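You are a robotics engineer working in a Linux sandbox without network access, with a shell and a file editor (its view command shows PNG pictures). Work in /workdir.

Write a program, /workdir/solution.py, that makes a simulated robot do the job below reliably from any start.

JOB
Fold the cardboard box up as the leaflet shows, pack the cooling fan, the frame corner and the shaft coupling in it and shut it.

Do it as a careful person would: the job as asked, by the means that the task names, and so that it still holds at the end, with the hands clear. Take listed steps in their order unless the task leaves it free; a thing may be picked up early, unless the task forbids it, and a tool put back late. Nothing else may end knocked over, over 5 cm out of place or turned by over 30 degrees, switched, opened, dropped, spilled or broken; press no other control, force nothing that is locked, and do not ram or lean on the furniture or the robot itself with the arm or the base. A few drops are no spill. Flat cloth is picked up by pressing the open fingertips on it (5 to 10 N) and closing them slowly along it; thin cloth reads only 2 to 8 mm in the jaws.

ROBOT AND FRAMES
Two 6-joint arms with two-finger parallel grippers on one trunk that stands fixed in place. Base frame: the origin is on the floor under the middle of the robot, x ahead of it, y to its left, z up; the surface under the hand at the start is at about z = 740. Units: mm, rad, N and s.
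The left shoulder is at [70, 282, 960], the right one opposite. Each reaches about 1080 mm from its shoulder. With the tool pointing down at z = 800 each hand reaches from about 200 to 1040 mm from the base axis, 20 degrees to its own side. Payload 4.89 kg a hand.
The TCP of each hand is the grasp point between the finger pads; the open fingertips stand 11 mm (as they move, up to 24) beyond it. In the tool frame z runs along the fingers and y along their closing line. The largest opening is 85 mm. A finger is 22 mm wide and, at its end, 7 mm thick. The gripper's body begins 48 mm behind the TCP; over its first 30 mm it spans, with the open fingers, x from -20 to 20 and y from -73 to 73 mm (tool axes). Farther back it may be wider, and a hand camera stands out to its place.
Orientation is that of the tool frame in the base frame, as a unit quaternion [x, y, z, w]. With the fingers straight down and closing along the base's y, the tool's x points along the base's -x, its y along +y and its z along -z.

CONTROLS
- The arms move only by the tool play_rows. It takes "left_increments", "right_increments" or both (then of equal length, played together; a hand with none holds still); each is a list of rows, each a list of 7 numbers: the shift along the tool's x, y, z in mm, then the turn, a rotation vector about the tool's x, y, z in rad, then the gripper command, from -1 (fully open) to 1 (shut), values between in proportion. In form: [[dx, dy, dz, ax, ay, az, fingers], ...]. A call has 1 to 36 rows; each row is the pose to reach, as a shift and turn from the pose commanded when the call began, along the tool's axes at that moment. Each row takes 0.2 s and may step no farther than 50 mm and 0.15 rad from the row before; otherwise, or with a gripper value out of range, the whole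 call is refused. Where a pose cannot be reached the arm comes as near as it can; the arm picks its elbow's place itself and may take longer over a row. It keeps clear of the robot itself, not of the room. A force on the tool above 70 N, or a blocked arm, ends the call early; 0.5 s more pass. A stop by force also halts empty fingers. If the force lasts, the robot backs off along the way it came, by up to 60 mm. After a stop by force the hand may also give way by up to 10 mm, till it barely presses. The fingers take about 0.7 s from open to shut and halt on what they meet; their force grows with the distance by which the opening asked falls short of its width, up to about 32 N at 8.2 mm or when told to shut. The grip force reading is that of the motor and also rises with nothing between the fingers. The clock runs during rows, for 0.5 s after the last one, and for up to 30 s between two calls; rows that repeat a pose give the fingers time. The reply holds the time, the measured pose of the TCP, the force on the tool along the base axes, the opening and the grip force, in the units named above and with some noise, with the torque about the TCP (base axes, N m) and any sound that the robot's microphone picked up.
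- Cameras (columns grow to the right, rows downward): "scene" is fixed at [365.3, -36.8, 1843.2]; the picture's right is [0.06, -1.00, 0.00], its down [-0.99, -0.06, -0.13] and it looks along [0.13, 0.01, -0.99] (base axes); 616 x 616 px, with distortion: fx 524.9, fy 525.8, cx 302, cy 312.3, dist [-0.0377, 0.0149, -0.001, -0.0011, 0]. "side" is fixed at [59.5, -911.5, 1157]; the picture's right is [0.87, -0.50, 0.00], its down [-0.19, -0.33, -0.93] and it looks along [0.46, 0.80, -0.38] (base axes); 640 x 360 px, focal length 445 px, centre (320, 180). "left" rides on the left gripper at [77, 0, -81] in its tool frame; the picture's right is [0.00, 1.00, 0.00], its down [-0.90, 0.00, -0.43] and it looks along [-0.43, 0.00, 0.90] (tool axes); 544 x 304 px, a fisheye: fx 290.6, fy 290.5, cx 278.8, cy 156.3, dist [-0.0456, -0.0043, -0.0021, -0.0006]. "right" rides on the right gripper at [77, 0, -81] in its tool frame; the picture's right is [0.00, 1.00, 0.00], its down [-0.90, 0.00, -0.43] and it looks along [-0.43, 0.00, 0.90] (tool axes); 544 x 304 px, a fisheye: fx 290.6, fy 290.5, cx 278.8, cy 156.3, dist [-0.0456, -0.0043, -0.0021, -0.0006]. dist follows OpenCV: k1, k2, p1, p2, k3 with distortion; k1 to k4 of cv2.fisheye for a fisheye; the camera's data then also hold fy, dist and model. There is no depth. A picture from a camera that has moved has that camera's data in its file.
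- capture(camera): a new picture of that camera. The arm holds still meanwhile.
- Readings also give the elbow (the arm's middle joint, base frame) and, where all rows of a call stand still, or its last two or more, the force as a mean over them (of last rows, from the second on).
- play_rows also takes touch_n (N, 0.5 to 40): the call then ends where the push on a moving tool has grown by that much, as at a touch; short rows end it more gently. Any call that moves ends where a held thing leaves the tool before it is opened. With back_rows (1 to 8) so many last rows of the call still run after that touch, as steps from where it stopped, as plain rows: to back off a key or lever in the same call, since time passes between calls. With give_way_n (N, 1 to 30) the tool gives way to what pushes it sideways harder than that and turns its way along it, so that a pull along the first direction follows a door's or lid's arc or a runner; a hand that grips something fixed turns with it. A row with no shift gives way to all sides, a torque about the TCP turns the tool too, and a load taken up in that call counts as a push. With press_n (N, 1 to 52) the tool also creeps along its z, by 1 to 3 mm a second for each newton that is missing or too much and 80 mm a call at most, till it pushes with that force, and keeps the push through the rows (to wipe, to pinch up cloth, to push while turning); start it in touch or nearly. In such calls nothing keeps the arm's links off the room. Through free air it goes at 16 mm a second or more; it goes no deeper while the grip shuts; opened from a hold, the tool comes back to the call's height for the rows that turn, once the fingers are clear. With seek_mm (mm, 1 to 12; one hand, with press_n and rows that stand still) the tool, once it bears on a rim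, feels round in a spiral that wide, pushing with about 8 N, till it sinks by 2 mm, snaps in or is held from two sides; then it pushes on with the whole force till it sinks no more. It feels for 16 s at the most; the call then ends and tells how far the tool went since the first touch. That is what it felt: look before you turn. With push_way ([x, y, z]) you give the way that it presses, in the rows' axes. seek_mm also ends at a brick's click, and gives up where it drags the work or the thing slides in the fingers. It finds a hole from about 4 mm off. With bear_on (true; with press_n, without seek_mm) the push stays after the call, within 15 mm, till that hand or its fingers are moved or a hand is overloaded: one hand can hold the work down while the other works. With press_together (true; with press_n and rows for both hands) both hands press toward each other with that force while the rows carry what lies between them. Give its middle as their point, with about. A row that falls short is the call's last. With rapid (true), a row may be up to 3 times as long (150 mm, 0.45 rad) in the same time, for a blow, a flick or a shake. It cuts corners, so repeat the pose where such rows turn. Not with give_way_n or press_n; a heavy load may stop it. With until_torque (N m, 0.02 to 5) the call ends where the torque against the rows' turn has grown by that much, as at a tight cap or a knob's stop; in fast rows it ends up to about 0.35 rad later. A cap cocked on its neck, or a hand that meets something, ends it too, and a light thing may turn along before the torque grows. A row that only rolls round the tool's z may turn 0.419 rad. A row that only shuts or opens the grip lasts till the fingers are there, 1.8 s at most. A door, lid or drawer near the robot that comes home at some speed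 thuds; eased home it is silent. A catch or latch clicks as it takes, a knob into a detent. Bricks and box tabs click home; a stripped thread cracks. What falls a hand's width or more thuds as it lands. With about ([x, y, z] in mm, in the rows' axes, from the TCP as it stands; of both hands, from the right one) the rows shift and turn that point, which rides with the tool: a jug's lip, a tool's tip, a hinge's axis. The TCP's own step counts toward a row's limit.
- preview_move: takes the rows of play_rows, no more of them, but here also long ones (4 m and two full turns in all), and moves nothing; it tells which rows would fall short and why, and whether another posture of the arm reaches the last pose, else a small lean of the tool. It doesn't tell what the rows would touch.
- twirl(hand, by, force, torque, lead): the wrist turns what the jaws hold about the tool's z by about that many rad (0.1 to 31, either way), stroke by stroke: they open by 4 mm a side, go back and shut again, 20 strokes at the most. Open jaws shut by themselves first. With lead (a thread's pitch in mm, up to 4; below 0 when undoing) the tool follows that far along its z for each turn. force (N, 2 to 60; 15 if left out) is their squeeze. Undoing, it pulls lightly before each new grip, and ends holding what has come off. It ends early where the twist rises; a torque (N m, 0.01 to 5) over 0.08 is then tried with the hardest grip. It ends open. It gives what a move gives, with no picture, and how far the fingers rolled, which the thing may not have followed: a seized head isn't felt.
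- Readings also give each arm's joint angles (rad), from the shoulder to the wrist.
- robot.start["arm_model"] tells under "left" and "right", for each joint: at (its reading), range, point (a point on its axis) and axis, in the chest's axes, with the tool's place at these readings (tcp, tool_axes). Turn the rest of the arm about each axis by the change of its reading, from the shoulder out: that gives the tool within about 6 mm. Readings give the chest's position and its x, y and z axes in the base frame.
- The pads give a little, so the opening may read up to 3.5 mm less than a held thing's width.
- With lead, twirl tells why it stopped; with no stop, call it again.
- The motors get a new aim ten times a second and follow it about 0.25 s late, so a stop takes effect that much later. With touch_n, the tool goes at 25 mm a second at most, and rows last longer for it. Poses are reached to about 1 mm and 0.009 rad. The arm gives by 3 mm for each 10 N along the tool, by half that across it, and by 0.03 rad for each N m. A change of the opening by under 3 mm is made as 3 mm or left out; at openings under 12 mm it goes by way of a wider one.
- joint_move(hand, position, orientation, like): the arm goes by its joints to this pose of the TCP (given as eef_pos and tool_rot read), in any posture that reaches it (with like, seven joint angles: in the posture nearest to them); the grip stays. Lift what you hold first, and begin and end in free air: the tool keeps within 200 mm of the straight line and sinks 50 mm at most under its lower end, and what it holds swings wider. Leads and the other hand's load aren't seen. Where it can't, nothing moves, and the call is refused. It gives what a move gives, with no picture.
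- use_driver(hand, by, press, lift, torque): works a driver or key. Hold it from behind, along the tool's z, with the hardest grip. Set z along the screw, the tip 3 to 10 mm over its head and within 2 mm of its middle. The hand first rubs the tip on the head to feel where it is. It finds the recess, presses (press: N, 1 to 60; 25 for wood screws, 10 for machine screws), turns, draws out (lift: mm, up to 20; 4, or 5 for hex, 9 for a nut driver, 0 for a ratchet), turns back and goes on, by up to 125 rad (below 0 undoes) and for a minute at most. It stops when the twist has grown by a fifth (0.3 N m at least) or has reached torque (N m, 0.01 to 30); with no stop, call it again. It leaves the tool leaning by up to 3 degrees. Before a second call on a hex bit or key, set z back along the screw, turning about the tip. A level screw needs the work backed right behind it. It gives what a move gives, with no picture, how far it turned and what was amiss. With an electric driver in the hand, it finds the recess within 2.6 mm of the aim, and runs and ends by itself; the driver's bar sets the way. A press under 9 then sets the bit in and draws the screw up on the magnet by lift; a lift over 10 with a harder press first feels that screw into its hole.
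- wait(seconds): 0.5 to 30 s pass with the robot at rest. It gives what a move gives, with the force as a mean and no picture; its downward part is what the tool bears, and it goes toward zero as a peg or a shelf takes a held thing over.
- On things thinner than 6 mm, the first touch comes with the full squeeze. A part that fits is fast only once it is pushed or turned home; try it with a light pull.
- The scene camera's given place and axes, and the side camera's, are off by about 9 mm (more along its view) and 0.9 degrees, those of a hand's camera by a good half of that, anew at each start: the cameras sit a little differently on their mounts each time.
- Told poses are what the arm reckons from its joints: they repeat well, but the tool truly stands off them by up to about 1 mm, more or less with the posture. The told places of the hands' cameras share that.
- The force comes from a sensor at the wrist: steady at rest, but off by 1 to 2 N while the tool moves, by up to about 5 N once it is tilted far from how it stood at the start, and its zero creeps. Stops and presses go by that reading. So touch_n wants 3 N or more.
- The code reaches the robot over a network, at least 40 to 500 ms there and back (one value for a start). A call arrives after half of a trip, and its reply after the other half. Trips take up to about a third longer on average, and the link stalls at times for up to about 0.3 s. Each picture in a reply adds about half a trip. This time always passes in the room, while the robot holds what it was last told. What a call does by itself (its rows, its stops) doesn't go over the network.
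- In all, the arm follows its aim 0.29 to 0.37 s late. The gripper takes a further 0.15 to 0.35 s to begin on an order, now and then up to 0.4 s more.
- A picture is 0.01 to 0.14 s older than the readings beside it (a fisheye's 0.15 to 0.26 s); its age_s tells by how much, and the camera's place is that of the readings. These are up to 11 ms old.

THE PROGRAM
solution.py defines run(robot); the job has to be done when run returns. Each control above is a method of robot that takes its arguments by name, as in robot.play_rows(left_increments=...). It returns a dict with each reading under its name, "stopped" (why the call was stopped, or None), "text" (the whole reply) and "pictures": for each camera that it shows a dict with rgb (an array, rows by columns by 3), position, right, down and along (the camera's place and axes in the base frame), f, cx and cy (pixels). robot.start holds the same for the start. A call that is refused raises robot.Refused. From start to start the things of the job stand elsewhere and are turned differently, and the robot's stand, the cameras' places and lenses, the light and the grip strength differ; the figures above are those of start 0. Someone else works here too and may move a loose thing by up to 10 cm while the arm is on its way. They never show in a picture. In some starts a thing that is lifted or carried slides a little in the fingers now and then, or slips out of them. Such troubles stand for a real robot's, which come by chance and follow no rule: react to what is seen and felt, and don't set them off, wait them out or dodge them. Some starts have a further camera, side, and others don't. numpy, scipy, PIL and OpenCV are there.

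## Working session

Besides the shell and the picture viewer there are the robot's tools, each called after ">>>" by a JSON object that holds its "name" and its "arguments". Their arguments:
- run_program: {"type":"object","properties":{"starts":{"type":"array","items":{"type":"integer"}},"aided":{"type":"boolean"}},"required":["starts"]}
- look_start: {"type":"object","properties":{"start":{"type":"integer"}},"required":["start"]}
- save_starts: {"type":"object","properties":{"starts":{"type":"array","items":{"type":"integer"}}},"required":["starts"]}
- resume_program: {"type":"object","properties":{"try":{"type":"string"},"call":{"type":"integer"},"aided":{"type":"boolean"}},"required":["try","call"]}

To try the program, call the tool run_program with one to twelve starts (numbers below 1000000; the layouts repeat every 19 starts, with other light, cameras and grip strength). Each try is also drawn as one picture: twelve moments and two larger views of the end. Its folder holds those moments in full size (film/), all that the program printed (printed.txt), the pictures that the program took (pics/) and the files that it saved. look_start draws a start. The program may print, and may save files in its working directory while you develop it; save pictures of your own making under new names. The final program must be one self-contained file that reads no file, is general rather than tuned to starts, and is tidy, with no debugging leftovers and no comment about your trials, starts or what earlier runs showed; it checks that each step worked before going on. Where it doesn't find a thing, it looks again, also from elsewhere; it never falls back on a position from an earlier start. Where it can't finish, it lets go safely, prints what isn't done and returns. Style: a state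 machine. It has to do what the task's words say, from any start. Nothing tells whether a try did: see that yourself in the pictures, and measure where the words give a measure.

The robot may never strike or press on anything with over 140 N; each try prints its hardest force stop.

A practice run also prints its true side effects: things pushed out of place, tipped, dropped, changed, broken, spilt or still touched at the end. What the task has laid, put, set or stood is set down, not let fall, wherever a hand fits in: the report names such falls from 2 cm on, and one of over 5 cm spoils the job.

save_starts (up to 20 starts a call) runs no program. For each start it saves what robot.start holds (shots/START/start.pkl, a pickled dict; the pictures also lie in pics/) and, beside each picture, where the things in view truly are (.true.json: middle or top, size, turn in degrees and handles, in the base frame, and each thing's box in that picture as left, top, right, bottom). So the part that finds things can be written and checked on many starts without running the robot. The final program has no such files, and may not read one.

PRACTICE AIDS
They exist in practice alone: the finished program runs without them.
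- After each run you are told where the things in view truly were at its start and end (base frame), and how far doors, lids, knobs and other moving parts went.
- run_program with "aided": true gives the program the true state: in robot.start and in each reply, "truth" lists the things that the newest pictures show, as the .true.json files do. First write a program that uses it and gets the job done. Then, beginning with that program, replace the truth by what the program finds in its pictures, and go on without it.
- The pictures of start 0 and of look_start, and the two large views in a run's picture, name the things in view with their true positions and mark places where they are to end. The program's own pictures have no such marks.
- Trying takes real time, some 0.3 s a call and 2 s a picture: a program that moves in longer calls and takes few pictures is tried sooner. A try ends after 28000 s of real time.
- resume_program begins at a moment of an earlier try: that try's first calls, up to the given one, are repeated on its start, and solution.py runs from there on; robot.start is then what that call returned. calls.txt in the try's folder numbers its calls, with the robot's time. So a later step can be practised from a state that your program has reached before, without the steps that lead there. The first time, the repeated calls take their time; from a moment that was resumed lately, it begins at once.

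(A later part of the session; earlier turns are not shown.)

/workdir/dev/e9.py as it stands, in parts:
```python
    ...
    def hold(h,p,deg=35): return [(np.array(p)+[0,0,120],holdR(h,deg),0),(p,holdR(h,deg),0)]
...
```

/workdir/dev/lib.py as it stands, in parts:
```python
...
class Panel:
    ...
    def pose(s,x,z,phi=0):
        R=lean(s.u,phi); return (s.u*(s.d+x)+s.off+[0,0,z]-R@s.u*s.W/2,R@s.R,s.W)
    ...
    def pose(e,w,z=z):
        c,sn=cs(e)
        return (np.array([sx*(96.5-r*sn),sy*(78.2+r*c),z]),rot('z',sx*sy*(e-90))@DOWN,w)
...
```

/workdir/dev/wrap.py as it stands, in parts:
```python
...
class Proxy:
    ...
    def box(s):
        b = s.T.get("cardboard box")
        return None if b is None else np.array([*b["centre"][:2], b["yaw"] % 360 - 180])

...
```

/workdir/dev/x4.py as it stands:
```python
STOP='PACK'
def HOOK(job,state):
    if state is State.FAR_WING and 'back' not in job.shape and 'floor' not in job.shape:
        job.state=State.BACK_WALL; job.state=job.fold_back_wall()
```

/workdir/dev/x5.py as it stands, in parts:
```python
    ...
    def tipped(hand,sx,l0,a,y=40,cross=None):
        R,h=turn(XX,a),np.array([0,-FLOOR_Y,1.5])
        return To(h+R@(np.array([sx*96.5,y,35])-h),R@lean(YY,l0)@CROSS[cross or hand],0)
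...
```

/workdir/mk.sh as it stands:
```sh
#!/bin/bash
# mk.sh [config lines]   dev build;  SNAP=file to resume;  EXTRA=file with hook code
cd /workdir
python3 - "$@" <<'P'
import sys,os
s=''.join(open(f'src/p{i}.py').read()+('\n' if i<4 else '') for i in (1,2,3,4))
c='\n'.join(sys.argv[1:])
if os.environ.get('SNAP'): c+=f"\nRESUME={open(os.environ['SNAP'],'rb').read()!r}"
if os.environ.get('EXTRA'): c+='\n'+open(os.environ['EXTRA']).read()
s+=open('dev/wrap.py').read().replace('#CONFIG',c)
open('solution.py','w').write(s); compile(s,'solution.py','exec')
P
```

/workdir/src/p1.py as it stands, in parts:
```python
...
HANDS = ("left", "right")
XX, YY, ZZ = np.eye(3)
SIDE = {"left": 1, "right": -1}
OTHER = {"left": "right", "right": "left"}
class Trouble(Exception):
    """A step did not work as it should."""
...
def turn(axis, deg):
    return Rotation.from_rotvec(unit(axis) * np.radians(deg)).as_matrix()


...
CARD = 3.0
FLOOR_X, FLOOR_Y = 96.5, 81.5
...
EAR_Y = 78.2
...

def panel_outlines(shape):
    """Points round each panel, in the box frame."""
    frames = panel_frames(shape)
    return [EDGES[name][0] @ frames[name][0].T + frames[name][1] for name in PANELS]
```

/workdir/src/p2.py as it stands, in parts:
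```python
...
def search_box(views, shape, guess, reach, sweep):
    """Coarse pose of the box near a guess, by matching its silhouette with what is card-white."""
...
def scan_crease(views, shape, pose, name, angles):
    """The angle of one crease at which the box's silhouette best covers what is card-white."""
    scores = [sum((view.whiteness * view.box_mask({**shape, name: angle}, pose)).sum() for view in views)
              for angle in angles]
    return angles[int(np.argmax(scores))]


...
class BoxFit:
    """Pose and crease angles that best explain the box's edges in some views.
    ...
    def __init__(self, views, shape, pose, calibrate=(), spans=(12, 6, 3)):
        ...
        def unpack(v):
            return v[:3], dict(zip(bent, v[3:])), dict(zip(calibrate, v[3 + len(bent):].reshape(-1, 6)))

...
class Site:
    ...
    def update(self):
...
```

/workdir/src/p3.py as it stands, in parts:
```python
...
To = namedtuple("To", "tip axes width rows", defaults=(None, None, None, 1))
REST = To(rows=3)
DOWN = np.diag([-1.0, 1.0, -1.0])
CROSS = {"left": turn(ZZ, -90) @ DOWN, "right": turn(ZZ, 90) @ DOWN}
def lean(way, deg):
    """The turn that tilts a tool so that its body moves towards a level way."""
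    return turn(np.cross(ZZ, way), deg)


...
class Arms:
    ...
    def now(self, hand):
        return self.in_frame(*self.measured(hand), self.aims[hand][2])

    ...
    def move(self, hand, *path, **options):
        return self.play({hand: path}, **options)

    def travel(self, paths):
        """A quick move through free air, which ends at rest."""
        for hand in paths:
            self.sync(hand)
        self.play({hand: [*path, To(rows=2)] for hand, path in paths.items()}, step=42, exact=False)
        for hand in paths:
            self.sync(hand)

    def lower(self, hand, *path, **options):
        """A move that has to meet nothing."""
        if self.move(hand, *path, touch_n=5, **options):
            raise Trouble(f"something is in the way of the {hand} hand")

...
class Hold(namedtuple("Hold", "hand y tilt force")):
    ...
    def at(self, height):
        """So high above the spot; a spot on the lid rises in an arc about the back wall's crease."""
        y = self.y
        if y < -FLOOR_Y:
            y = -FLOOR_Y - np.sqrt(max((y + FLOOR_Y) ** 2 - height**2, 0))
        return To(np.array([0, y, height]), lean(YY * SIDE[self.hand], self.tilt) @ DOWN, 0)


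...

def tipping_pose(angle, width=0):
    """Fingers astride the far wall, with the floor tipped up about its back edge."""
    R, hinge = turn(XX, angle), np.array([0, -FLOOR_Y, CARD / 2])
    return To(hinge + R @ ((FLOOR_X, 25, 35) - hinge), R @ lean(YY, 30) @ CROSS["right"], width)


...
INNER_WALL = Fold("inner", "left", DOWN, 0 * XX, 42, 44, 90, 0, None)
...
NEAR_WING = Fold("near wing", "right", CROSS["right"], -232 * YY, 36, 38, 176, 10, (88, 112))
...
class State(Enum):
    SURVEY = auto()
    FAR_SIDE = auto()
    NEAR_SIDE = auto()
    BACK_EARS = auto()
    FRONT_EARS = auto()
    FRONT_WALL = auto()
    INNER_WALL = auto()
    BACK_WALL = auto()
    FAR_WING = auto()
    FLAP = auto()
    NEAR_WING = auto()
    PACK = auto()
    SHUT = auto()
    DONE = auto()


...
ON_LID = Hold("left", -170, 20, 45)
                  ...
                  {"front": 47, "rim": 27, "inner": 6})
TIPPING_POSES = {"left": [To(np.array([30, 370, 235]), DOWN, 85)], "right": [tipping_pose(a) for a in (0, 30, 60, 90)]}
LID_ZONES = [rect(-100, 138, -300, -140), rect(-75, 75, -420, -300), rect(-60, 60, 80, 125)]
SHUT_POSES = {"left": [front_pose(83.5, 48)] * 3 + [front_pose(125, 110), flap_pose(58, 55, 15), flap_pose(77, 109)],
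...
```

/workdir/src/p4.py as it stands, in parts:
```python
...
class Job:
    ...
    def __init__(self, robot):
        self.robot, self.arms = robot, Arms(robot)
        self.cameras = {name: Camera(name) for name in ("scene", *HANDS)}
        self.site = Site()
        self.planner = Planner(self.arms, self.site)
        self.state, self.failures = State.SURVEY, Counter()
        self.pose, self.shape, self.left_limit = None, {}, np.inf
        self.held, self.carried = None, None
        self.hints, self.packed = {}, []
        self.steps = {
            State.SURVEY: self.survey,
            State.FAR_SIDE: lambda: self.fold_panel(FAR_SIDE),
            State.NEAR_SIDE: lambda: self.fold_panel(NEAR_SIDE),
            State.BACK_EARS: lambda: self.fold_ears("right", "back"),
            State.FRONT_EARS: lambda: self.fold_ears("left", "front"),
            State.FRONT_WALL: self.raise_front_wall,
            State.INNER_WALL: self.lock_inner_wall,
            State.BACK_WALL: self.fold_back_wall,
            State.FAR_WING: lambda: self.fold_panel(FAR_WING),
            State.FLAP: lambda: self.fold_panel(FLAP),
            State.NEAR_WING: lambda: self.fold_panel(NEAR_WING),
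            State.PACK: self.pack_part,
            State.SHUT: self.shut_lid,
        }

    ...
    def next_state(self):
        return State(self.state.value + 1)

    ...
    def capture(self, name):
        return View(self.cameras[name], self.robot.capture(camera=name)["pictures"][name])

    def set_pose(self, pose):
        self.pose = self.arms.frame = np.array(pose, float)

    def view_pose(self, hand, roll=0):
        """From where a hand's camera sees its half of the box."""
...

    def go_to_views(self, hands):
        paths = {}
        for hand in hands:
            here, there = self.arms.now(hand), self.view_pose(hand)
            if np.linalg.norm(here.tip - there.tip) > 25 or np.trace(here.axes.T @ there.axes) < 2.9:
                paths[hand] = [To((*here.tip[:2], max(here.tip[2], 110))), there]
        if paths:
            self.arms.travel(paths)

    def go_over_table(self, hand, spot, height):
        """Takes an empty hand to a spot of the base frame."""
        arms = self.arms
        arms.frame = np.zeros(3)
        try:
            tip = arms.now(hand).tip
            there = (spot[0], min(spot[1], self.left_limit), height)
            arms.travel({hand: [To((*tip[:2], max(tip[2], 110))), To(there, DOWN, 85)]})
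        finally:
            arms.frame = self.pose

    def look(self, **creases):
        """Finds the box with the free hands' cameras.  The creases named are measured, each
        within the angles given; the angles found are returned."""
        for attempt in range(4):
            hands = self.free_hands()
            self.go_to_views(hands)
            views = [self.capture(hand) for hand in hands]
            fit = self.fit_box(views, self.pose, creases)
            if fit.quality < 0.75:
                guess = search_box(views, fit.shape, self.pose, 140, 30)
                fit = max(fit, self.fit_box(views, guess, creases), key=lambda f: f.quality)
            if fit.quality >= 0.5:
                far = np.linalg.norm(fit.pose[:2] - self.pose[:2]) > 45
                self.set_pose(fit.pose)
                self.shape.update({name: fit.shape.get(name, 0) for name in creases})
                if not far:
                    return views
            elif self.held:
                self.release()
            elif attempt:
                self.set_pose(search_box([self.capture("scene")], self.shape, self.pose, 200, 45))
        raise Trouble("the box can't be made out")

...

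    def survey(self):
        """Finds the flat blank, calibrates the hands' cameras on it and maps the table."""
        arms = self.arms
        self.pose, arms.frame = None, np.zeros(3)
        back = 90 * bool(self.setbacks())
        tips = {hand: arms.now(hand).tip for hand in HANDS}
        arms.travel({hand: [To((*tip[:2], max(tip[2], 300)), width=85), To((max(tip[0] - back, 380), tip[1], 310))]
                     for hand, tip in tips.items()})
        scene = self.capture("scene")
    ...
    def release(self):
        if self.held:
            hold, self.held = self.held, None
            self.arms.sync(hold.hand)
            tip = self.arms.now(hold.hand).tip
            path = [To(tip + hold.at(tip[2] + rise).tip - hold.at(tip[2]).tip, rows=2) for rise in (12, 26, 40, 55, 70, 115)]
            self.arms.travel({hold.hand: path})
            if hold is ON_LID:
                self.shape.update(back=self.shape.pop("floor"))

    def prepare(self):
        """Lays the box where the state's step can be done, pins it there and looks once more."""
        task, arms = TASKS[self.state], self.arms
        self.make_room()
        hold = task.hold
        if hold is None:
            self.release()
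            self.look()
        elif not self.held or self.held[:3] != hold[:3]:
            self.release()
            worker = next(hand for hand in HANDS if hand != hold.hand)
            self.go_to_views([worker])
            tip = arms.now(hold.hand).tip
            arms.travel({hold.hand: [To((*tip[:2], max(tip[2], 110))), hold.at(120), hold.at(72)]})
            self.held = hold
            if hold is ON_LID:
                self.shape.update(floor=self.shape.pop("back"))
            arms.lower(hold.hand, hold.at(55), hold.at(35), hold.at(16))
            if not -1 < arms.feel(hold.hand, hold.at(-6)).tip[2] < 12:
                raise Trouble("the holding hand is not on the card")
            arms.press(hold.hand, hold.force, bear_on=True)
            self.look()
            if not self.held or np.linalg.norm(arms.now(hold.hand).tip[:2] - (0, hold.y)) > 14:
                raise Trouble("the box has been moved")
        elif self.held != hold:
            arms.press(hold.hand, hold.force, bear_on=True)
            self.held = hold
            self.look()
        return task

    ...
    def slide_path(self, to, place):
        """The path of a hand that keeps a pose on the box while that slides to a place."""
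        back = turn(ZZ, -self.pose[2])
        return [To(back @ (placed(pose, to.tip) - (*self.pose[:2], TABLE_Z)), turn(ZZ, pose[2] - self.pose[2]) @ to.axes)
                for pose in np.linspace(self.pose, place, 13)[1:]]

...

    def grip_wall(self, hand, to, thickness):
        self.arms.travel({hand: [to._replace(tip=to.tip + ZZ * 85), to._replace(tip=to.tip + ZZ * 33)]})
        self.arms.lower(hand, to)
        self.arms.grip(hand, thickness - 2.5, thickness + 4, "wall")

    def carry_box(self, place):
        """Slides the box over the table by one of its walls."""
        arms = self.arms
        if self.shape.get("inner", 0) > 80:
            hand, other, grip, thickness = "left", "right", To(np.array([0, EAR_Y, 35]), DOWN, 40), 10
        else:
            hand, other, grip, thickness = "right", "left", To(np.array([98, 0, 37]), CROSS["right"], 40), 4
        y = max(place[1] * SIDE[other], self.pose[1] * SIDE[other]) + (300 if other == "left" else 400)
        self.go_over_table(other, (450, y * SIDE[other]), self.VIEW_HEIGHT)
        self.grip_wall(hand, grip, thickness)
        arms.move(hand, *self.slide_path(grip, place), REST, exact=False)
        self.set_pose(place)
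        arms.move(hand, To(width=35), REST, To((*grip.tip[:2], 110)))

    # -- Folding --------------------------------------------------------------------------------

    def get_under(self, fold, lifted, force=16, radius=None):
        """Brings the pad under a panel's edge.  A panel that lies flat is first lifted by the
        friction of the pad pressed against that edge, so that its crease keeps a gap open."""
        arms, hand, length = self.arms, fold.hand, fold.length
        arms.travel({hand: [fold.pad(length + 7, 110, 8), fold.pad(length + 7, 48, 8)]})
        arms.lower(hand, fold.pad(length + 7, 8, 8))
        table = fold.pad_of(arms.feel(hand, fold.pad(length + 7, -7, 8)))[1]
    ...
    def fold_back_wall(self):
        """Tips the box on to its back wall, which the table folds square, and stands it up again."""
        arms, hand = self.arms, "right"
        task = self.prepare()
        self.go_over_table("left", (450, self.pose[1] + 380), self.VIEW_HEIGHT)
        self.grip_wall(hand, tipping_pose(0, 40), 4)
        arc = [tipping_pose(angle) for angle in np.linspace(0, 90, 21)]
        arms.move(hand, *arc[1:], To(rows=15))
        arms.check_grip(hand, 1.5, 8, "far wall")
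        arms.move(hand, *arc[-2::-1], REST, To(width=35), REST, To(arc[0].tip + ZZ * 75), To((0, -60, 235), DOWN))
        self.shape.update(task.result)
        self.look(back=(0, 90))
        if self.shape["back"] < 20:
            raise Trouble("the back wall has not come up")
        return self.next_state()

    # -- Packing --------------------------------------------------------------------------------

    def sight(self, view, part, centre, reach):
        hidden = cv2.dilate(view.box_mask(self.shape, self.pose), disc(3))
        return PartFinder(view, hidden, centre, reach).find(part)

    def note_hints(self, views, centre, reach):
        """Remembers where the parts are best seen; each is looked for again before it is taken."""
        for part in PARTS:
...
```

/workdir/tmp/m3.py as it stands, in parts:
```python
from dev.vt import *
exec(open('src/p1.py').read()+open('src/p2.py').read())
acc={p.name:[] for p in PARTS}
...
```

>>> {"name": "resume_program", "arguments": {"try": "033_start9", "call": 136, "aided": true}}

```text
start 9: the program ran to its end; ended at 536 s after 180 calls; force stops 0; side effects: none; picture: runs/044_start9/film.png
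truly, at the start (base frame, mm): cardboard box middle [420.0, -55.0, 741.0], turned -179.0 degrees; cooling fan middle [543.0, 267.0, 758.0], turned -118.0 degrees; cardboard box inside top [420.0, -57.0, 743.0], turned -179.0 degrees; frame corner middle [472.0, 315.0, 762.0], turned -132.0 degrees; shaft coupling middle [402.0, 363.0, 763.0], turned -124.0 degrees; cardboard box leaflet middle [707.0, -160.0, 873.0], turned -89.0 degrees; cardboard box left side middle [544.0, -52.0, 741.0], turned to 0.0 degrees (shut 90.0, open 0.0); cardboard box left front ear middle [541.0, 56.0, 741.0], turned to -0.0 degrees (shut 90.0, open 0.0); cardboard box left back ear middle [547.0, -160.0, 741.0], turned to 0.0 degrees (shut 90.0, open 0.0); spares board middle [472.0, 315.0, 744.0], turned -124.0 degrees; cardboard box front wall middle [417.0, 54.0, 741.0], turned to -0.0 degrees (shut 90.0, open 0.0); cardboard box wall top middle [416.0, 85.0, 741.0], turned to -0.0 degrees (shut 90.0, open 0.0); cardboard box inner wall middle [415.0, 115.0, 741.0], turned to -0.0 degrees (shut 90.0, open 0.0); cardboard box back wall middle [423.0, -164.0, 741.0], turned to -0.0 degrees (shut 90.0, open 0.0); cardboard box left lid wing middle [539.0, -269.0, 741.0], turned to 0.0 degrees (shut 90.0, open 0.0); cardboard box right side middle [296.0, -58.0, 741.0], turned to 0.0 degrees (shut 90.0, open 0.0)
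truly, at the end (base frame, mm): cardboard box middle [455.0, -226.0, 783.0], turned 179.0 degrees; cooling fan middle [543.0, 267.0, 758.0], turned -118.0 degrees; cardboard box inside top [455.0, -228.0, 784.0], turned 179.0 degrees; frame corner middle [472.0, 315.0, 762.0], turned -132.0 degrees; shaft coupling middle [402.0, 363.0, 763.0], turned -124.0 degrees; cardboard box wall top middle [456.0, -186.0, 870.0], turned to 93.8 degrees (shut 90.0, open 0.0); cardboard box front wall middle [457.0, -170.0, 849.0], turned to 89.5 degrees (shut 90.0, open 0.0); cardboard box inner wall middle [456.0, -176.0, 845.0], turned to 85.4 degrees (shut 90.0, open 0.0); cardboard box right side middle [359.0, -238.0, 807.0], turned to 89.7 degrees (shut 90.0, open 0.0); cardboard box right lid wing middle [338.0, -429.0, 742.0], turned to 0.5 degrees (shut 90.0, open 0.0); cardboard box right back ear middle [386.0, -308.0, 766.0], turned to 84.8 degrees (shut 90.0, open 0.0); cardboard box lid flap middle [450.0, -518.0, 760.0], turned to 53.5 degrees (shut 90.0, open 0.0); cardboard box lid middle [452.0, -428.0, 742.0], turned to -0.2 degrees (shut 90.0, open 0.0); cardboard box back wall middle [454.0, -324.0, 742.0], turned to 31.0 degrees (shut 90.0, open 0.0); cardboard box left side middle [552.0, -242.0, 807.0], turned to 89.9 degrees (shut 90.0, open 0.0); cardboard box left lid wing middle [542.0, -433.0, 763.0], turned to 93.9 degrees (shut 90.0, open 0.0)
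truly, parts that move: cardboard box left side turns from 90 (shut) to 0 (open) degrees: 0 at the start, 0 to 90.4 on the way, 89.9 at the end; cardboard box left front ear turns from 90 (shut) to 0 (open) degrees: -0 at the start, -0 to -0 on the way, -0 at the end; cardboard box left back ear turns from 90 (shut) to 0 (open) degrees: 0 at the start, 0 to 89.5 on the way, 85.2 at the end; cardboard box front wall turns from 90 (shut) to 0 (open) degrees: -0 at the start, -0 to 89.5 on the way, 89.5 at the end; cardboard box wall top turns from 90 (shut) to 0 (open) degrees: -0 at the start, -0 to 93.9 on the way, 93.8 at the end; cardboard box inner wall turns from 90 (shut) to 0 (open) degrees: -0 at the start, -0 to 85.4 on the way, 85.4 at the end; cardboard box back wall turns from 90 (shut) to 0 (open) degrees: -0 at the start, -0 to 88.8 on the way, 31 at the end; cardboard box left lid wing turns from 90 (shut) to 0 (open) degrees: 0 at the start, 0 to 94 on the way, 93.9 at the end
```

```bash
cd /workdir && cut -c1-200 $(ls -d runs/* | tail -1)/log.txt | head -130
```

```text
== FAR_WING #0 323s pics 0 F.back ear=85 N.back ear=85 F.side=90 N.side=90 inner=85 front=90 rim=94 N.front ear=90
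    #2 327s R [  1.5 -44.8 106.6] F[-0.6 -0.3 -1. ] w0   
    #3 330s L [-40.7  89.9 235.1] F[-0.4  0.5  0.3] w85 R [ -40.6 -255.3  235. ] F[ 0.1  0.8 -0.3] w85   
  #5 330s fit l+r q0.89 [89. 90.] [ 455.9 -216.5   -1. ] moved [ 1.1 -2.1 -0.3] err [ 1.9 -0.5  0. ]   0.1s
    #6 334s L [448.3 163.6 234.5] F[-0.9 -1.2 -0.6] w85   
    #7 338s R [95.4 25.8 68.5] F[-0.2  0.1  0.6] w40   
    #8 340s R [96.2 24.8 34.5] F[0.1 0.4 0.5] w40   
    #9 342s R [96.1 24.3 33.8] F[ 0.4  0.6 -0.2] w3   
    #10 350s R [  96.6 -115.7  107.3] F[-0.5 -0.   1.8] w3  back=89 F.back ear=90 N.back ear=90 tilt 90
    #11 359s R [ 52.5 -14.6 167.1] F[-0.   0.5 -0.8] w35  back=32 F.back ear=85 N.back ear=85 
    #12 361s R [  0.1 -60.2 234.5] F[ 0.1  0.6 -0.9] w35   
    #13 364s L [-40.4  90.7 233.8] F[0.4 0.7 0.6] w85 R [ -40.4 -255.2  234.6] F[-0.2  0.8 -0.3] w85   
  #15 364s fit l+r q0.87 [89. 86.] [ 456.2 -215.6   -1.1] moved [ 0.3  0.8 -0.1] err [ 1.2 -0.6 -0.1]   0.1s
    #17 367s L [   0.  -132.3   71.3] F[-0.3 -0.1  0.4] w0   
    #18 371s L [   0.6 -168.9   15.7] F[-0.1 -0.2  0.5] w0   tilt 28
    #19 373s L [   0.7 -169.8    4.3] F[0.3 0.3 1.3] w0 stopped in row 10 (left hand): touch  tilt 31
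    #20 375s L [   0.4 -170.2    2.7] F[-8.2 11.8 44.4] w0   tilt 31
  #21 375s fit r q0.72 [72.] [ 456.6 -216.5   -1.1] moved [ 0.4 -0.9  0. ] err [ 1.6 11.5 -0.1]   0.1s
  #21 375s fit r q0.72 [72.] [ 456.6 -216.5   -1.1] moved [ 0.4 -0.9  0. ] err [ 1.6 11.5 -0.1]   0.1s
    #22 381s R [ 130.9 -232.2   49.3] F[-0.3  0.7  0.3] w30   tilt 31
    #23 383s R [ 131.6 -232.2    9.6] F[-0.3  0.9 -0.3] w30   tilt 31
    #24 385s R [ 131.8 -232.3    2.6] F[-0.7  1.6  0.6] w30 stopped in row 6 (right hand): touch  tilt 31
    #25 387s R [ 121.8 -232.1    5. ] F[15.9  0.4 -0.5] w32  F.lid wing=4 tilt 31
    #26 389s R [ 112.8 -232.2   30.2] F[11.1  0.   1.9] w32  F.lid wing=36 tilt 31
    #27 390s R [ 126.2 -231.5   18.2] F[-0.3  0.6 -1.4] w30  F.lid wing=14 tilt 31
    #28 392s R [ 119.  -231.9    7.4] F[9.6 0.6 0.8] w31   tilt 31
    #29 400s R [  87.3 -231.1   88.2] F[-0.   1.3 -0.6] w30  F.lid wing=94 tilt 31
    #30 404s R [ -40.6 -255.6  235.3] F[ 0.5  0.4 -0.7] w85   tilt 31
  #31 404s fit r q0.69 [69.] [ 456.8 -216.8   -1.2] moved [ 0.3 -0.3 -0.1] err [ 0.8 11.2 -0.2] {'far wing': 90}  0.1s
  #31 404s fit r q0.74 [74.] [ 456.8 -216.8   -1.2] moved [ 0.3  3.7 -0.1] err [ 0.8 11.2 -0.2] {'far wing': 90}  0.1s
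== FLAP #31 404s pics 6 
    #33 407s R [  35.  -327.6   49.8] F[-0.2  0.3 -0.1] w30   tilt 31
    #34 410s R [  34.8 -328.8    9.8] F[-0.4  0.7  0. ] w30   tilt 31
    #35 412s R [  34.9 -328.6    2.8] F[0.5 0.2 0.9] w30 stopped in row 6 (right hand): touch  tilt 31
    #36 413s R [  35.3 -319.3    3.7] F[  0.4 -16.4   0. ] w32  lid flap=2 tilt 31
    #37 415s R [  35.2 -311.    29.2] F[ -0.1 -12.9   3.2] w32  lid flap=34 tilt 31
    #38 417s R [  34.4 -323.6   19.1] F[-0.5  0.7 -0.5] w30  lid flap=12 tilt 31
    #39 419s R [  34.8 -316.8    8.2] F[ -0.8 -10.5   1. ] w32   tilt 31
    #40 425s R [  34.3 -285.2   89.9] F[-0.1 -0.  -1. ] w30  lid flap=54 tilt 31
    #41 427s R [ -39.4 -255.7  234.9] F[-0.1 -0.4 -0.8] w85   tilt 31
  #42 427s fit r q0.67 [67.] [ 456.7 -217.2   -1.1] moved [-0.2 -0.4  0.1] err [ 0.7 11.8 -0.1]   0.1s
  #42 427s fit r q0.67 [67.] [ 456.7 -217.2   -1.1] moved [-0.2 -0.4  0.1] err [ 0.7 11.8 -0.1]   0.1s
== NEAR_WING #42 427s pics 7 
    #43 432s L [  0.1 -82.3  94.6] F[-0.5 -1.7 -0.7] w0   tilt 31
    #44 434s L [-40.4  89.8 235.1] F[-0.3 -0.8  0.1] w85   tilt 31
  #46 434s fit l+r q0.23 [19. 26.] [ 460.7 -232.7   -4.1] moved [  4.1 -15.5  -3. ] err [ 5.7 -6.7 -3.1] {'front': 86, 'back': 26}  0.2s
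  #46 434s fit l+r q0.23 [21. 24.] [ 460.7 -232.3   -4.3] moved [ 8.   8.9 -0.1] err [ 5.7 -6.3 -3.3] {'back': 25}  0.2s
  #48 434s fit l+r q0.24 [19. 27.] [ 460.7 -232.6   -4.3] moved [  4.1 -15.4  -3.1] err [ 5.7 -6.6 -3.3] {'front': 85, 'back': 26}  0.2s
  #48 434s fit l+r q0.24 [21. 26.] [ 460.7 -232.3   -4.3] moved [ 8.1  8.9 -0.2] err [ 5.7 -6.3 -3.3] {'back': 25}  0.2s
    #50 439s L [ 29.7  77.1 234.6] F[ 0.4 -0.4 -1. ] w85 R [ -34.9 -255.2  236. ] F[-0.2  0.1 -0.4] w85   tilt 31
  #52 439s fit l+r q0.16 [ 5. 22.] [ 389.1 -161.8    2.7] moved [28.4  3.4 -8.2] err [-65.9  64.2   3.7] {'front': 95}  0.2s
  #52 439s fit l+r q0.19 [19. 19.] [ 460.6 -233.6   -4.7] moved [-0.  11.6 -0.6] err [ 5.6 -7.6 -3.7] {'back': 24}  0.2s
    #54 442s L [-39.7  89.7 234.8] F[ 0.3 -0.5  0.1] w85   tilt 31
  #56 442s fit l+r q0.19 [10. 26.] [ 423.6 -167.8   -3.9] moved [-17.1   9.4   3.2] err [-31.4  58.2  -2.9]   0.2s
  #56 442s fit l+r q0.22 [24. 20.] [ 458.1 -262.3   -2.8] moved [ 5.5 -1.   1.3] err [  3.1 -36.3  -1.8]   0.2s
NEAR_WING: the box can't be made out
    #58 446s L [-121.    77.8  284.8] F[-0.3 -0.3 -0.7] w85 R [ -11.  -245.4  285.4] F[-0.2  0.5 -0.8] w85   tilt 31
    #59 449s L [-40.7  90.5 234.7] F[-0.5  0.1  0.2] w85 R [ -12.1 -242.   235.2] F[-0.2  0.2  0.2] w85   tilt 31
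  #61 449s fit l+r q0.17 [11. 22.] [ 497.  -208.7  -26.5] moved [ 8.3 -3.5 -1.4] err [ 42.   17.3 -25.5] {'near side': 84, 'far wing': 97}  0.2s
  #61 449s fit l+r q0.14 [11. 17.] [ 462.4 -231.    -5.8] moved [9.7 2.2 1.3] err [ 7.4 -5.  -4.8] {'near side': 85, 'front': 86, 'back': 22}  0.2s
  #63 449s fit l+r q0.18 [12. 23.] [ 497.5 -208.8  -27. ] moved [ 8.9 -3.6 -1.9] err [ 42.5  17.2 -26. ] {'near side': 83, 'far wing': 96}  0.2s
  #63 449s fit l+r q0.16 [17. 15.] [ 463.9 -228.2   -8.6] moved [11.2  5.  -1.5] err [ 8.9 -2.2 -7.6] {'near side': 85, 'front': 85, 'back': 36}  0.2s
    #65 453s L [-40.   90.1 235.1] F[-0.8 -0.8 -0.8] w85 R [ -25.8 -252.2  235.3] F[ 0.4  1.  -0.9] w85   tilt 31
  #67 453s fit l+r q0.12 [ 6. 19.] [ 466.8 -177.2  -14.3] moved [22.1 28.  -4.2] err [ 11.8  48.8 -13.3] {'far wing': 95}  0.2s
  #67 453s fit l+r q0.16 [22. 13.] [ 459.4 -248.9   -4.4] moved [10.8 -3.7 -0.3] err [  4.4 -22.9  -3.4]   0.2s
  #70 453s fit l+r q0.13 [ 9. 18.] [ 469.1 -177.9  -14.4] moved [32.5 27.4 -7.3] err [ 14.1  48.1 -13.4] {'far wing': 97}  0.2s
  #70 453s fit l+r q0.15 [20. 12.] [ 459.2 -249.3   -3.9] moved [ 6.5 -4.1  0.3] err [  4.2 -23.3  -2.9]   0.3s
While letting go: the box can't be made out
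== NEAR_WING #71 453s pics 29 
    #72 457s L [ 21.9  77.7 234.9] F[-0.1 -0.8  0.2] w85 R [ -40.1 -255.   234.5] F[-0.3  0.1 -0.2] w85   tilt 31
  #74 457s fit l+r q0.15 [ 4. 22.] [ 398.4 -159.8   -0.5] moved [ 29.7   9.4 -11.4] err [-56.6  66.2   0.5]   0.2s
  #74 457s fit l+r q0.25 [40. 16.] [ 456.8 -249.7   -2.2] moved [ 0.1  7.5 -1.1] err [  1.8 -23.7  -1.2] {'front': 82}  0.2s
  #76 457s fit l+r q0.17 [ 5. 25.] [ 398.3 -160.7   -0.5] moved [ 29.7   8.5 -11.4] err [-56.7  65.3   0.5]   0.2s
  #76 457s fit l+r q0.16 [21. 14.] [ 459.  -241.7   -3.4] moved [-1.6 11.5  0.7] err [  4.  -15.7  -2.4] {'back': 27}  0.2s
    #78 462s L [-40.4  90.1 235.1] F[-0.4 -0.2  0.4] w85 R [ -38.1 -254.8  234.4] F[ 0.4  0.  -0.4] w85   tilt 31
  #80 462s fit l+r q0.18 [10. 24.] [ 432.8 -178.5   -2.6] moved [-11.9  -1.3   4.5] err [-22.2  47.5  -1.6] {'front': 85, 'back': 26}  0.2s
  #80 462s fit l+r q0.17 [23. 14.] [ 461.1 -238.3   -5.3] moved [ 8.5  2.9 -1.2] err [  6.1 -12.3  -4.3] {'flap': 48, 'back': 26}  0.2s
    #82 464s L [-40.3  90.3 234.8] F[-0.4 -0.4  0.1] w85   tilt 31
  #84 464s fit l+r q0.16 [10. 21.] [ 468.1 -187.5  -12.2] moved [11.5 13.8  0.9] err [ 13.1  38.5 -11.2] {'back': 26}  0.2s
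  #84 464s fit l+r q0.18 [21. 16.] [ 469.3 -221.3   -9.7] moved [12.7  7.9 -2.6] err [14.3  4.7 -8.7] {'back': 25}  0.2s
NEAR_WING: the box can't be made out
    #86 468s L [ 43.6  63.5 285.2] F[-0.7  0.4 -0.7] w85 R [ -30.  -254.7  284.8] F[-0.4  0.  -1. ] w85   tilt 31
    #87 470s L [-18.7  89.7 234.5] F[ 0.3 -0.4 -0.1] w85 R [ -30.3 -255.7  235. ] F[ 0.1 -0.1 -0.2] w85   tilt 31
  #89 470s fit l+r q0.16 [ 4. 26.] [ 410.5 -166.9   -2. ] moved [13.8  2.3 -3.9] err [-44.5  59.1  -1. ]   0.2s
  #89 470s fit l+r q0.20 [25. 17.] [ 458.3 -259.9   -3.1] moved [ 9.7  1.3 -1.9] err [  3.3 -33.9  -2.1]   0.2s
  #91 470s fit l+r q0.17 [ 7. 25.] [ 417.6 -171.7   -3.7] moved [21.  -2.5 -5.6] err [-37.4  54.3  -2.7]   0.2s
  #91 470s fit l+r q0.17 [24. 11.] [ 458.3 -260.2   -3.3] moved [ 9.7  5.1 -2.2] err [  3.3 -34.2  -2.3] {'back': 27}  0.2s
    #93 474s L [-39.7  89.6 234.2] F[-0.1 -1.  -0.2] w85   tilt 31
  #95 474s fit l+r q0.16 [10. 22.] [ 434.2 -167.5   -5.9] moved [-6.4  9.7  1.2] err [-20.8  58.5  -4.9]   0.2s
  #95 474s fit l+r q0.15 [17. 14.] [ 458.7 -258.    -4. ] moved [10.1 -0.7  0.1] err [  3.7 -32.   -3. ] {'near side': 85, 'back': 25}  0.2s
    #97 477s L [-40.4  89.6 235.6] F[-0.3 -0.1 -0.9] w85   tilt 31
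  #99 477s fit l+r q0.12 [ 5. 18.] [ 466.5 -184.8  -13.1] moved [13.8 16.4  0. ] err [ 11.5  41.2 -12.1] {'front': 83}  0.2s
  #99 477s fit l+r q0.19 [19. 19.] [ 458.  -231.6   -3.4] moved [5.4 5.6 0.7] err [ 3.  -5.6 -2.4] {'flap': 62, 'back': 27}  0.2s
While letting go: the box can't be made out
== NEAR_WING #100 477s pics 51 
    #101 480s R [ -17.4 -248.5  235.3] F[-0.2  0.7 -0.7] w85   tilt 31
  #103 480s fit l+r q0.15 [ 7. 22.] [ 477.8 -215.   -15. ] moved [17.1  6.3  1.1] err [ 22.8  11.  -14. ] {'far wing': 99, 'back': 20}  0.2s
  #103 480s fit l+r q0.21 [20. 21.] [ 458.5 -230.2   -3.3] moved [ 5.8 -1.   0.9] err [ 3.5 -4.2 -2.3] {'far side': 84, 'flap': 60, 'back': 25}  0.2s
  #105 480s fit l+r q0.15 [10. 18.] [ 478.2 -214.9  -17.3] moved [17.6  6.4 -1.2] err [ 23.2  11.1 -16.3] {'far side': 84, 'far wing': 99, 'back': 23}  0.2s
  #105 480s fit l+r q0.24 [21. 26.] [ 456.7 -230.7   -2.2] moved [ 4.  -1.5  1.9] err [ 1.7 -4.7 -1.2] {'far side': 83, 'flap': 60, 'back': 27}  0.2s
    #107 485s L [ -1.6  86.9 234.8] F[ 0.1 -0.1  0.5] w85 R [ -31.5 -255.7  235.4] F[-0.4 -0.6 -0.8] w85   tilt 31
  #109 485s fit l+r q0.15 [ 3. 24.] [ 401.6 -162.8   -0.4] moved [16.9  6.4 -5.2] err [-53.4  63.2   0.6]   0.2s
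  #109 485s fit l+r q0.16 [17. 16.] [ 467.1 -246.9   -8.5] moved [10.5 -1.7 -4.4] err [ 12.1 -20.9  -7.5]   0.3s
    #111 488s L [-40.2  90.4 234.5] F[-0.8 -0.2 -0.7] w85   tilt 31
  #113 488s fit l+r q0.18 [10. 24.] [ 429.9 -171.6   -4.3] moved [-10.7   5.7   2.8] err [-25.1  54.4  -3.3] {'front': 84, 'back': 27}  0.1s
  #113 488s fit l+r q0.17 [23. 14.] [ 459.  -256.4   -4. ] moved [ 6.4 -3.2  0.1] err [  4.  -30.4  -3. ] {'near side': 84, 'back': 27}  0.2s
NEAR_WING: the box can't be made out
    #115 492s L [-70.1 101.6 284.7] F[-0.  -0.3 -0.2] w85 R [ -27.3 -242.1  285.4] F[-0.2  0.4 -0.6] w85   tilt 31
    #116 494s L [-39.7  89.7 234.9] F[-0.7 -0.3  0.3] w85 R [ -25.2 -251.2  234.7] F[-0.1  0.3 -0.3] w85   tilt 31
  #118 494s fit l+r q0.16 [15. 17.] [ 467.7 -183.3  -11.9] moved [11.1 13.9  1.2] err [ 12.7  42.7 -10.9] {'far wing': 95, 'back': 26}  0.2s
  #118 494s fit l+r q0.13 [12. 14.] [ 465.4 -229.3   -9.1] moved [ 8.8  3.9 -2. ] err [10.4 -3.3 -8.1] {'far side': 97, 'front': 94}  0.2s
  #120 494s fit l+r q0.13 [ 9. 17.] [ 466.5 -186.3  -12.6] moved [ 9.9 10.9  0.5] err [ 11.5  39.7 -11.6]   0.2s
  #120 494s fit l+r q0.14 [12. 16.] [ 457.6 -229.8   -3.1] moved [9.  7.4 1. ] err [ 2.6 -3.8 -2.1] {'far side': 85, 'back': 22}  0.2s
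  #123 494s fit l+r q0.08 [11.  5.] [ 475.6 -204.6  -15.9] moved [30.9  4.6 -5.8] err [ 20.6  21.4 -14.9] {'front': 82, 'flap': 47, 'back': 23}  0.2s
  #123 494s fit l+r q0.19 [18. 19.] [ 468.6 -221.9   -9. ] moved [ 7.9  3.3 -1.9] err [13.6  4.1 -8. ] {'back': 26}  0.2s
  #126 494s fit l+r q0.11 [ 8. 14.] [ 473.5 -210.5  -16.5] moved [20.8  2.7 -3.4] err [ 18.5  15.5 -15.5] {'far wing': 98, 'back': 23}  0.2s
  #126 494s fit l+r q0.20 [18. 20.] [ 469.4 -220.9   -9.1] moved [ 8.7  4.3 -2. ] err [14.4  5.1 -8.1] {'back': 24}  0.2s
While letting go: the box can't be made out
== NEAR_WING #127 494s pics 73 
  #129 494s fit l+r q0.07 [9. 6.] [ 472.5 -202.   -15.2] moved [27.8  7.2 -5.1] err [ 17.5  24.  -14.2] {'front': 80, 'flap': 45, 'back': 24}  0.2s
  #129 494s fit l+r q0.19 [17. 20.] [ 468.5 -222.    -9.1] moved [ 7.8  3.2 -1.9] err [13.5  4.  -8.1] {'back': 25}  0.2s
  #131 494s fit l+r q0.07 [10.  5.] [ 471.8 -201.1  -15. ] moved [27.1  8.1 -4.9] err [ 16.8  24.9 -14. ] {'front': 80, 'flap': 45, 'back': 24}  0.2s
  #131 494s fit l+r q0.18 [17. 19.] [ 469.1 -221.1   -9.2] moved [ 8.4  4.1 -2.1] err [14.1  4.9 -8.2] {'back': 24}  0.2s
  #134 494s fit l+r q0.12 [ 8. 16.] [ 473.6 -209.6  -17. ] moved [20.9  3.7 -3.8] err [ 18.6  16.4 -16. ] {'far wing': 97, 'back': 23}  0.2s
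  #134 494s fit l+r q0.19 [17. 20.] [ 469.4 -220.    -9.4] moved [ 8.7  5.2 -2.3] err [14.4  6.  -8.4] {'back': 25}  0.2s
  #137 494s fit l+r q0.11 [11. 11.] [ 483.9 -204.7  -19.1] moved [39.2  4.5 -9. ] err [ 28.9  21.3 -18.1] {'front': 83, 'flap': 46, 'back': 24}  0.2s
  #137 494s fit l+r q0.13 [12. 14.] [ 461.3 -225.9   -6.3] moved [4.7 3.3 0.8] err [ 6.3  0.1 -5.3] {'front': 94, 'back': 27}  0.2s
NEAR_WING: the box can't be made out
    #139 506s L [-39.1 106.2 285.4] F[ 0.2 -0.3 -0.5] w85 R [ -25.3 -234.7  285. ] F[-0.3  0.1 -1.2] w85   tilt 31
    #140 508s L [-39.8  89.9 234.5] F[-0.3 -0.2  0.8] w85 R [ -21.2 -250.2  234.9] F[-0.2  0.5  0.2] w85   tilt 31
```

```bash
cd /workdir && python3 - <<'E'
p=open('src/p1.py').read()
p=p.replace('''def panel_outlines(shape):''','''def rocked(shape):
    """The same box rocked about its back crease: from its floor on to its lid, or back."""
    return {{"floor": "back", "back": "floor"}.get(name, name): angle for name, angle in shape.items()}


def panel_outlines(shape):''')
open('src/p1.py','w').write(p)

p=open('src/p3.py').read()
p=p.replace('''def tipping_pose(angle, width=0):
    """Fingers astride the far wall, with the floor tipped up about its back edge."""
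    R, hinge = turn(XX, angle), np.array([0, -FLOOR_Y, CARD / 2])
    return To(hinge + R @ ((FLOOR_X, 25, 35) - hinge), R @ lean(YY, 30) @ CROSS["right"], width)
''','''def tipped(to, angle):
    """Where a hand that holds a wall goes as the floor is tipped up about its back edge."""
    R, hinge = turn(XX, angle), np.array([0, -FLOOR_Y, CARD / 2])
    return To(hinge + R @ (to.tip - hinge), R @ to.axes)
''')
p=p.replace('''    NEAR_WING = auto()
    PACK''','''    NEAR_WING = auto()
    STAND = auto()
    PACK''')
p=p.replace('''TIPPING_POSES = {"left": [To(np.array([30, 370, 235]), DOWN, 85)], "right": [tipping_pose(a) for a in (0, 30, 60, 90)]}
''','''FAR_GRIP = To(np.array([98, 0, 37]), CROSS["right"])
FRONT_GRIP = To(np.array([0, EAR_Y, 35]), DOWN)
TIPPING_GRIP = To(np.array([FLOOR_X, 25, 35]), lean(YY, 30) @ CROSS["right"])
TIPPING_POSES = {"left": [To(np.array([30, 370, 235]), DOWN)], "right": [tipped(TIPPING_GRIP, a) for a in (0, 30, 60, 90)]}
''')
open('src/p3.py','w').write(p)

p=open('src/p4.py').read()
p=p.replace('''            State.PACK: self.pack_part,''','''            State.STAND: self.stand_box,
            State.PACK: self.pack_part,''')
p=p.replace('''    def go_to_views(self, hands):
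        paths = {}
        for hand in hands:
            here, there = self.arms.now(hand), self.view_pose(hand)
            if np.linalg.norm(here.tip - there.tip) > 25 or np.trace(here.axes.T @ there.axes) < 2.9:
                paths[hand] = [To((*here.tip[:2], max(here.tip[2], 110))), there]
''','''    def headroom(self):
        return max(110, 25 + np.vstack(panel_outlines(self.shape))[:, 2].max())

    def rise(self, hand):
        """Straight up from where a hand is, to above the box."""
        tip = self.arms.now(hand).tip
        return To((*tip[:2], max(tip[2], self.headroom())))

    def go_to_views(self, hands):
        paths = {}
        for hand in hands:
            here, there = self.arms.now(hand), self.view_pose(hand)
            if np.linalg.norm(here.tip - there.tip) > 25 or np.trace(here.axes.T @ there.axes) < 2.9:
                paths[hand] = [self.rise(hand), there]
''')
p=p.replace('''            tip = arms.now(hand).tip
            there = (spot[0], min(spot[1], self.left_limit), height)
            arms.travel({hand: [To((*tip[:2], max(tip[2], 110))), To(there, DOWN, 85)]})
''','''            arms.travel({hand: [self.rise(hand), To((spot[0], min(spot[1], self.left_limit), height), DOWN, 85)]})
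''')
a=p.index('            fit = self.fit_box(views, self.pose, creases)'); b=p.index('    def survey(self):')
p=p[:a]+'''            shape, fit = self.shape, self.fit_box(views, self.shape, self.pose, creases)
            may_rock = State.BACK_WALL.value < self.state.value < State.PACK.value and not self.held
            for other in [self.shape] + [rocked(self.shape)] * may_rock:
                if fit.quality < 0.75:
                    rival = self.fit_box(views, other, search_box(views, other, self.pose, 140, 30), creases)
                    if rival.quality > fit.quality:
                        shape, fit = other, rival
            if fit.quality >= 0.5:
                far = np.linalg.norm(fit.pose[:2] - self.pose[:2]) > 45
                self.set_pose(fit.pose)
                self.shape = {**shape, **{name: fit.shape[name] for name in creases}}
                if not far:
                    return views
            elif self.held:
                self.release()
            elif attempt:
                self.set_pose(search_box([self.capture("scene")], self.shape, self.pose, 200, 45))
        raise Trouble("the box can't be made out")

    @staticmethod
    def fit_box(views, shape, pose, creases):
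        shape = dict(shape)
        for name, (low, high) in creases.items():
            shape[name] = scan_crease(views, shape, pose, name, range(low, high + 1, 5))
        return BoxFit(views, shape, pose)

'''+p[b:]
p=p.replace('''            if hold is ON_LID:
                self.shape.update(back=self.shape.pop("floor"))
''','')
p=p.replace('''            worker = next(hand for hand in HANDS if hand != hold.hand)
            self.go_to_views([worker])
            tip = arms.now(hold.hand).tip
            arms.travel({hold.hand: [To((*tip[:2], max(tip[2], 110))), hold.at(120), hold.at(72)]})
            self.held = hold
            if hold is ON_LID:
                self.shape.update(floor=self.shape.pop("back"))
''','''            self.go_to_views([OTHER[hold.hand]])
            arms.travel({hold.hand: [self.rise(hold.hand), hold.at(self.headroom() + 10), hold.at(90), hold.at(72)]})
            self.held = hold
            if "back" in self.shape:
                self.shape = rocked(self.shape)
''')
a=p.index('    def grip_wall('); b=p.index('    # -- Folding')
p=p[:a]+'''    def grip_wall(self, hand, to, thickness):
        arms = self.arms
        above = to.tip + ZZ * (self.headroom() + 10 - to.tip[2])
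        arms.travel({hand: [self.rise(hand), To(above, to.axes, 40), To(to.tip + ZZ * 33)]})
        arms.lower(hand, to)
        arms.grip(hand, thickness - 2.5, thickness + 4, "wall")

    def let_go_of_wall(self, hand):
        self.arms.move(hand, To(width=35), REST, To((*self.arms.now(hand).tip[:2], 110)))

    def carry_box(self, place):
        """Takes the box by a wall, lowers it on to its floor if need be and slides it to a place."""
        arms = self.arms
        locked = self.state.value > State.INNER_WALL.value
        hand, grip, thickness = ("left", FRONT_GRIP, 10) if locked else ("right", FAR_GRIP, 4)
        other, tilt = OTHER[hand], self.shape.get("floor", 0)
        y = max(place[1] * SIDE[other], self.pose[1] * SIDE[other]) + (400 if locked else 300)
        self.go_over_table(other, (450, y * SIDE[other]), self.VIEW_HEIGHT)
        self.grip_wall(hand, tipped(grip, tilt), thickness)
        if tilt:
            arms.move(hand, *[tipped(grip, angle) for angle in np.linspace(tilt, 0, 9)[1:]], exact=False)
            self.shape = rocked(self.shape)
        arms.move(hand, *self.slide_path(grip, place), REST, exact=False)
        self.set_pose(place)
        self.let_go_of_wall(hand)

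'''+p[b:]
a=p.index('        self.grip_wall(hand, tipping_pose'); b=p.index('    # -- Packing')
p=p[:a]+'''        self.grip_wall(hand, TIPPING_GRIP, 4)
        arc = [tipped(TIPPING_GRIP, angle) for angle in np.linspace(0, 90, 21)]
        arms.move(hand, *arc[1:], To(rows=15), *arc[-2::-1], REST)
        self.shape.update(task.result)
        self.let_go_of_wall(hand)
        arms.travel({hand: [To((60, -20, self.VIEW_HEIGHT), DOWN), self.view_pose(hand)]})
        self.look(back=(0, 90))
        if self.shape["back"] < 20:
            raise Trouble("the back wall has not come up")
        return self.next_state()

    def stand_box(self):
        """Puts the box, which has been lying on its lid, back on its floor."""
        self.release()
        self.look()
        if "floor" in self.shape:
            self.carry_box(self.pose)
            self.look()
        if "floor" in self.shape:
            raise Trouble("the box does not stand on its floor")
        return self.next_state()

'''+p[b:]
p=p.replace("rocked(self.shape)] * may_rock","rocked(self.shape)] * may_rock")
open('src/p4.py','w').write(p)
p=open('src/p2.py').read()
p=p.replace("return v[:3], dict(zip(bent, v[3:])), dict(","return v[:3], {**shape, **dict(zip(bent, v[3:]))}, dict(")
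open('src/p2.py','w').write(p)
E
grep -n "unpack" -A2 src/p2.py | head -20
sed -i "s/STOP='PACK'/STOP=None/" dev/x4.py
SNAP=runs/033_start9/snap_136_FAR_WING.b64 EXTRA=dev/x4.py ./mk.sh "VERBOSE=2"
```

```text
184:        def unpack(v):
185-            return v[:3], {**shape, **dict(zip(bent, v[3:]))}, dict(zip(calibrate, v[3 + len(bent):].reshape(-1, 6)))
186-
--
188:            at, angles, fixes = unpack(v)
189-            frames = panel_frames(angles)
190-            e = np.concatenate([m.errors(frames, at, fixes.get(m.view.camera)) for m in matches])
--
198:            self.pose, self.shape, fixes = unpack(values)
199-            for camera, fix in fixes.items():
200-                camera.fix = fix
```

>>> {"name": "resume_program", "arguments": {"try": "033_start9", "call": 136, "aided": true}}

```text
start 9: the program ran to its end; ended at 777 s after 291 calls; force stops 0; side effects: none; picture: runs/045_start9/film.png
truly, at the start (base frame, mm): cardboard box middle [420.0, -55.0, 741.0], turned -179.0 degrees; cooling fan middle [543.0, 267.0, 758.0], turned -118.0 degrees; cardboard box inside top [420.0, -57.0, 743.0], turned -179.0 degrees; frame corner middle [472.0, 315.0, 762.0], turned -132.0 degrees; shaft coupling middle [402.0, 363.0, 763.0], turned -124.0 degrees; cardboard box leaflet middle [707.0, -160.0, 873.0], turned -89.0 degrees; cardboard box left side middle [544.0, -52.0, 741.0], turned to 0.0 degrees (shut 90.0, open 0.0); cardboard box left front ear middle [541.0, 56.0, 741.0], turned to -0.0 degrees (shut 90.0, open 0.0); cardboard box left back ear middle [547.0, -160.0, 741.0], turned to 0.0 degrees (shut 90.0, open 0.0); spares board middle [472.0, 315.0, 744.0], turned -124.0 degrees; cardboard box front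 wall middle [417.0, 54.0, 741.0], turned to -0.0 degrees (shut 90.0, open 0.0); cardboard box wall top middle [416.0, 85.0, 741.0], turned to -0.0 degrees (shut 90.0, open 0.0); cardboard box inner wall middle [415.0, 115.0, 741.0], turned to -0.0 degrees (shut 90.0, open 0.0); cardboard box back wall middle [423.0, -164.0, 741.0], turned to -0.0 degrees (shut 90.0, open 0.0); cardboard box left lid wing middle [539.0, -269.0, 741.0], turned to 0.0 degrees (shut 90.0, open 0.0); cardboard box right side middle [296.0, -58.0, 741.0], turned to 0.0 degrees (shut 90.0, open 0.0)
truly, at the end (base frame, mm): cardboard box middle [442.0, 70.0, 741.0], turned -180.0 degrees; cooling fan middle [493.0, 66.0, 753.0], turned -92.0 degrees; cardboard box inside top [442.0, 69.0, 743.0], turned -180.0 degrees; frame corner middle [441.0, 64.0, 757.0], turned -91.0 degrees; shaft coupling middle [388.0, 67.0, 758.0], turned -125.0 degrees; cardboard box lid flap middle [442.0, -20.0, 948.0], turned to 57.2 degrees (shut 90.0, open 0.0); cardboard box lid middle [442.0, -43.0, 860.0], turned to 43.2 degrees (shut 90.0, open 0.0); cardboard box right lid wing middle [352.0, -22.0, 862.0], turned to 93.1 degrees (shut 90.0, open 0.0); cardboard box wall top middle [442.0, 149.0, 797.0], turned to 89.7 degrees (shut 90.0, open 0.0); cardboard box left lid wing middle [533.0, -22.0, 862.0], turned to 93.8 degrees (shut 90.0, open 0.0); cardboard box front wall middle [442.0, 152.0, 769.0], turned to 89.5 degrees (shut 90.0, open 0.0); cardboard box inner wall middle [442.0, 145.0, 769.0], turned to 89.6 degrees (shut 90.0, open 0.0); cardboard box right side middle [346.0, 70.0, 769.0], turned to 89.6 degrees (shut 90.0, open 0.0); cardboard box back wall middle [442.0, -29.0, 763.0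], turned to 49.5 degrees (shut 90.0, open 0.0); cardboard box right back ear middle [375.0, -9.0, 769.0], turned to 86.8 degrees (shut 90.0, open 0.0); cardboard box left back ear middle [510.0, -9.0, 769.0], turned to 86.9 degrees (shut 90.0, open 0.0)
truly, parts that move: cardboard box left side turns from 90 (shut) to 0 (open) degrees: 0 at the start, 0 to 90.4 on the way, 89.6 at the end; cardboard box left front ear turns from 90 (shut) to 0 (open) degrees: -0 at the start, -0 to -0 on the way, -0 at the end; cardboard box left back ear turns from 90 (shut) to 0 (open) degrees: 0 at the start, 0 to 90 on the way, 86.9 at the end; cardboard box front wall turns from 90 (shut) to 0 (open) degrees: -0 at the start, -0 to 89.9 on the way, 89.5 at the end; cardboard box wall top turns from 90 (shut) to 0 (open) degrees: -0 at the start, -0 to 93.9 on the way, 89.7 at the end; cardboard box inner wall turns from 90 (shut) to 0 (open) degrees: -0 at the start, -0 to 89.6 on the way, 89.6 at the end; cardboard box back wall turns from 90 (shut) to 0 (open) degrees: -0 at the start, -0 to 90.5 on the way, 49.5 at the end; cardboard box left lid wing turns from 90 (shut) to 0 (open) degrees: 0 at the start, 0 to 94 on the way, 93.8 at the end
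```

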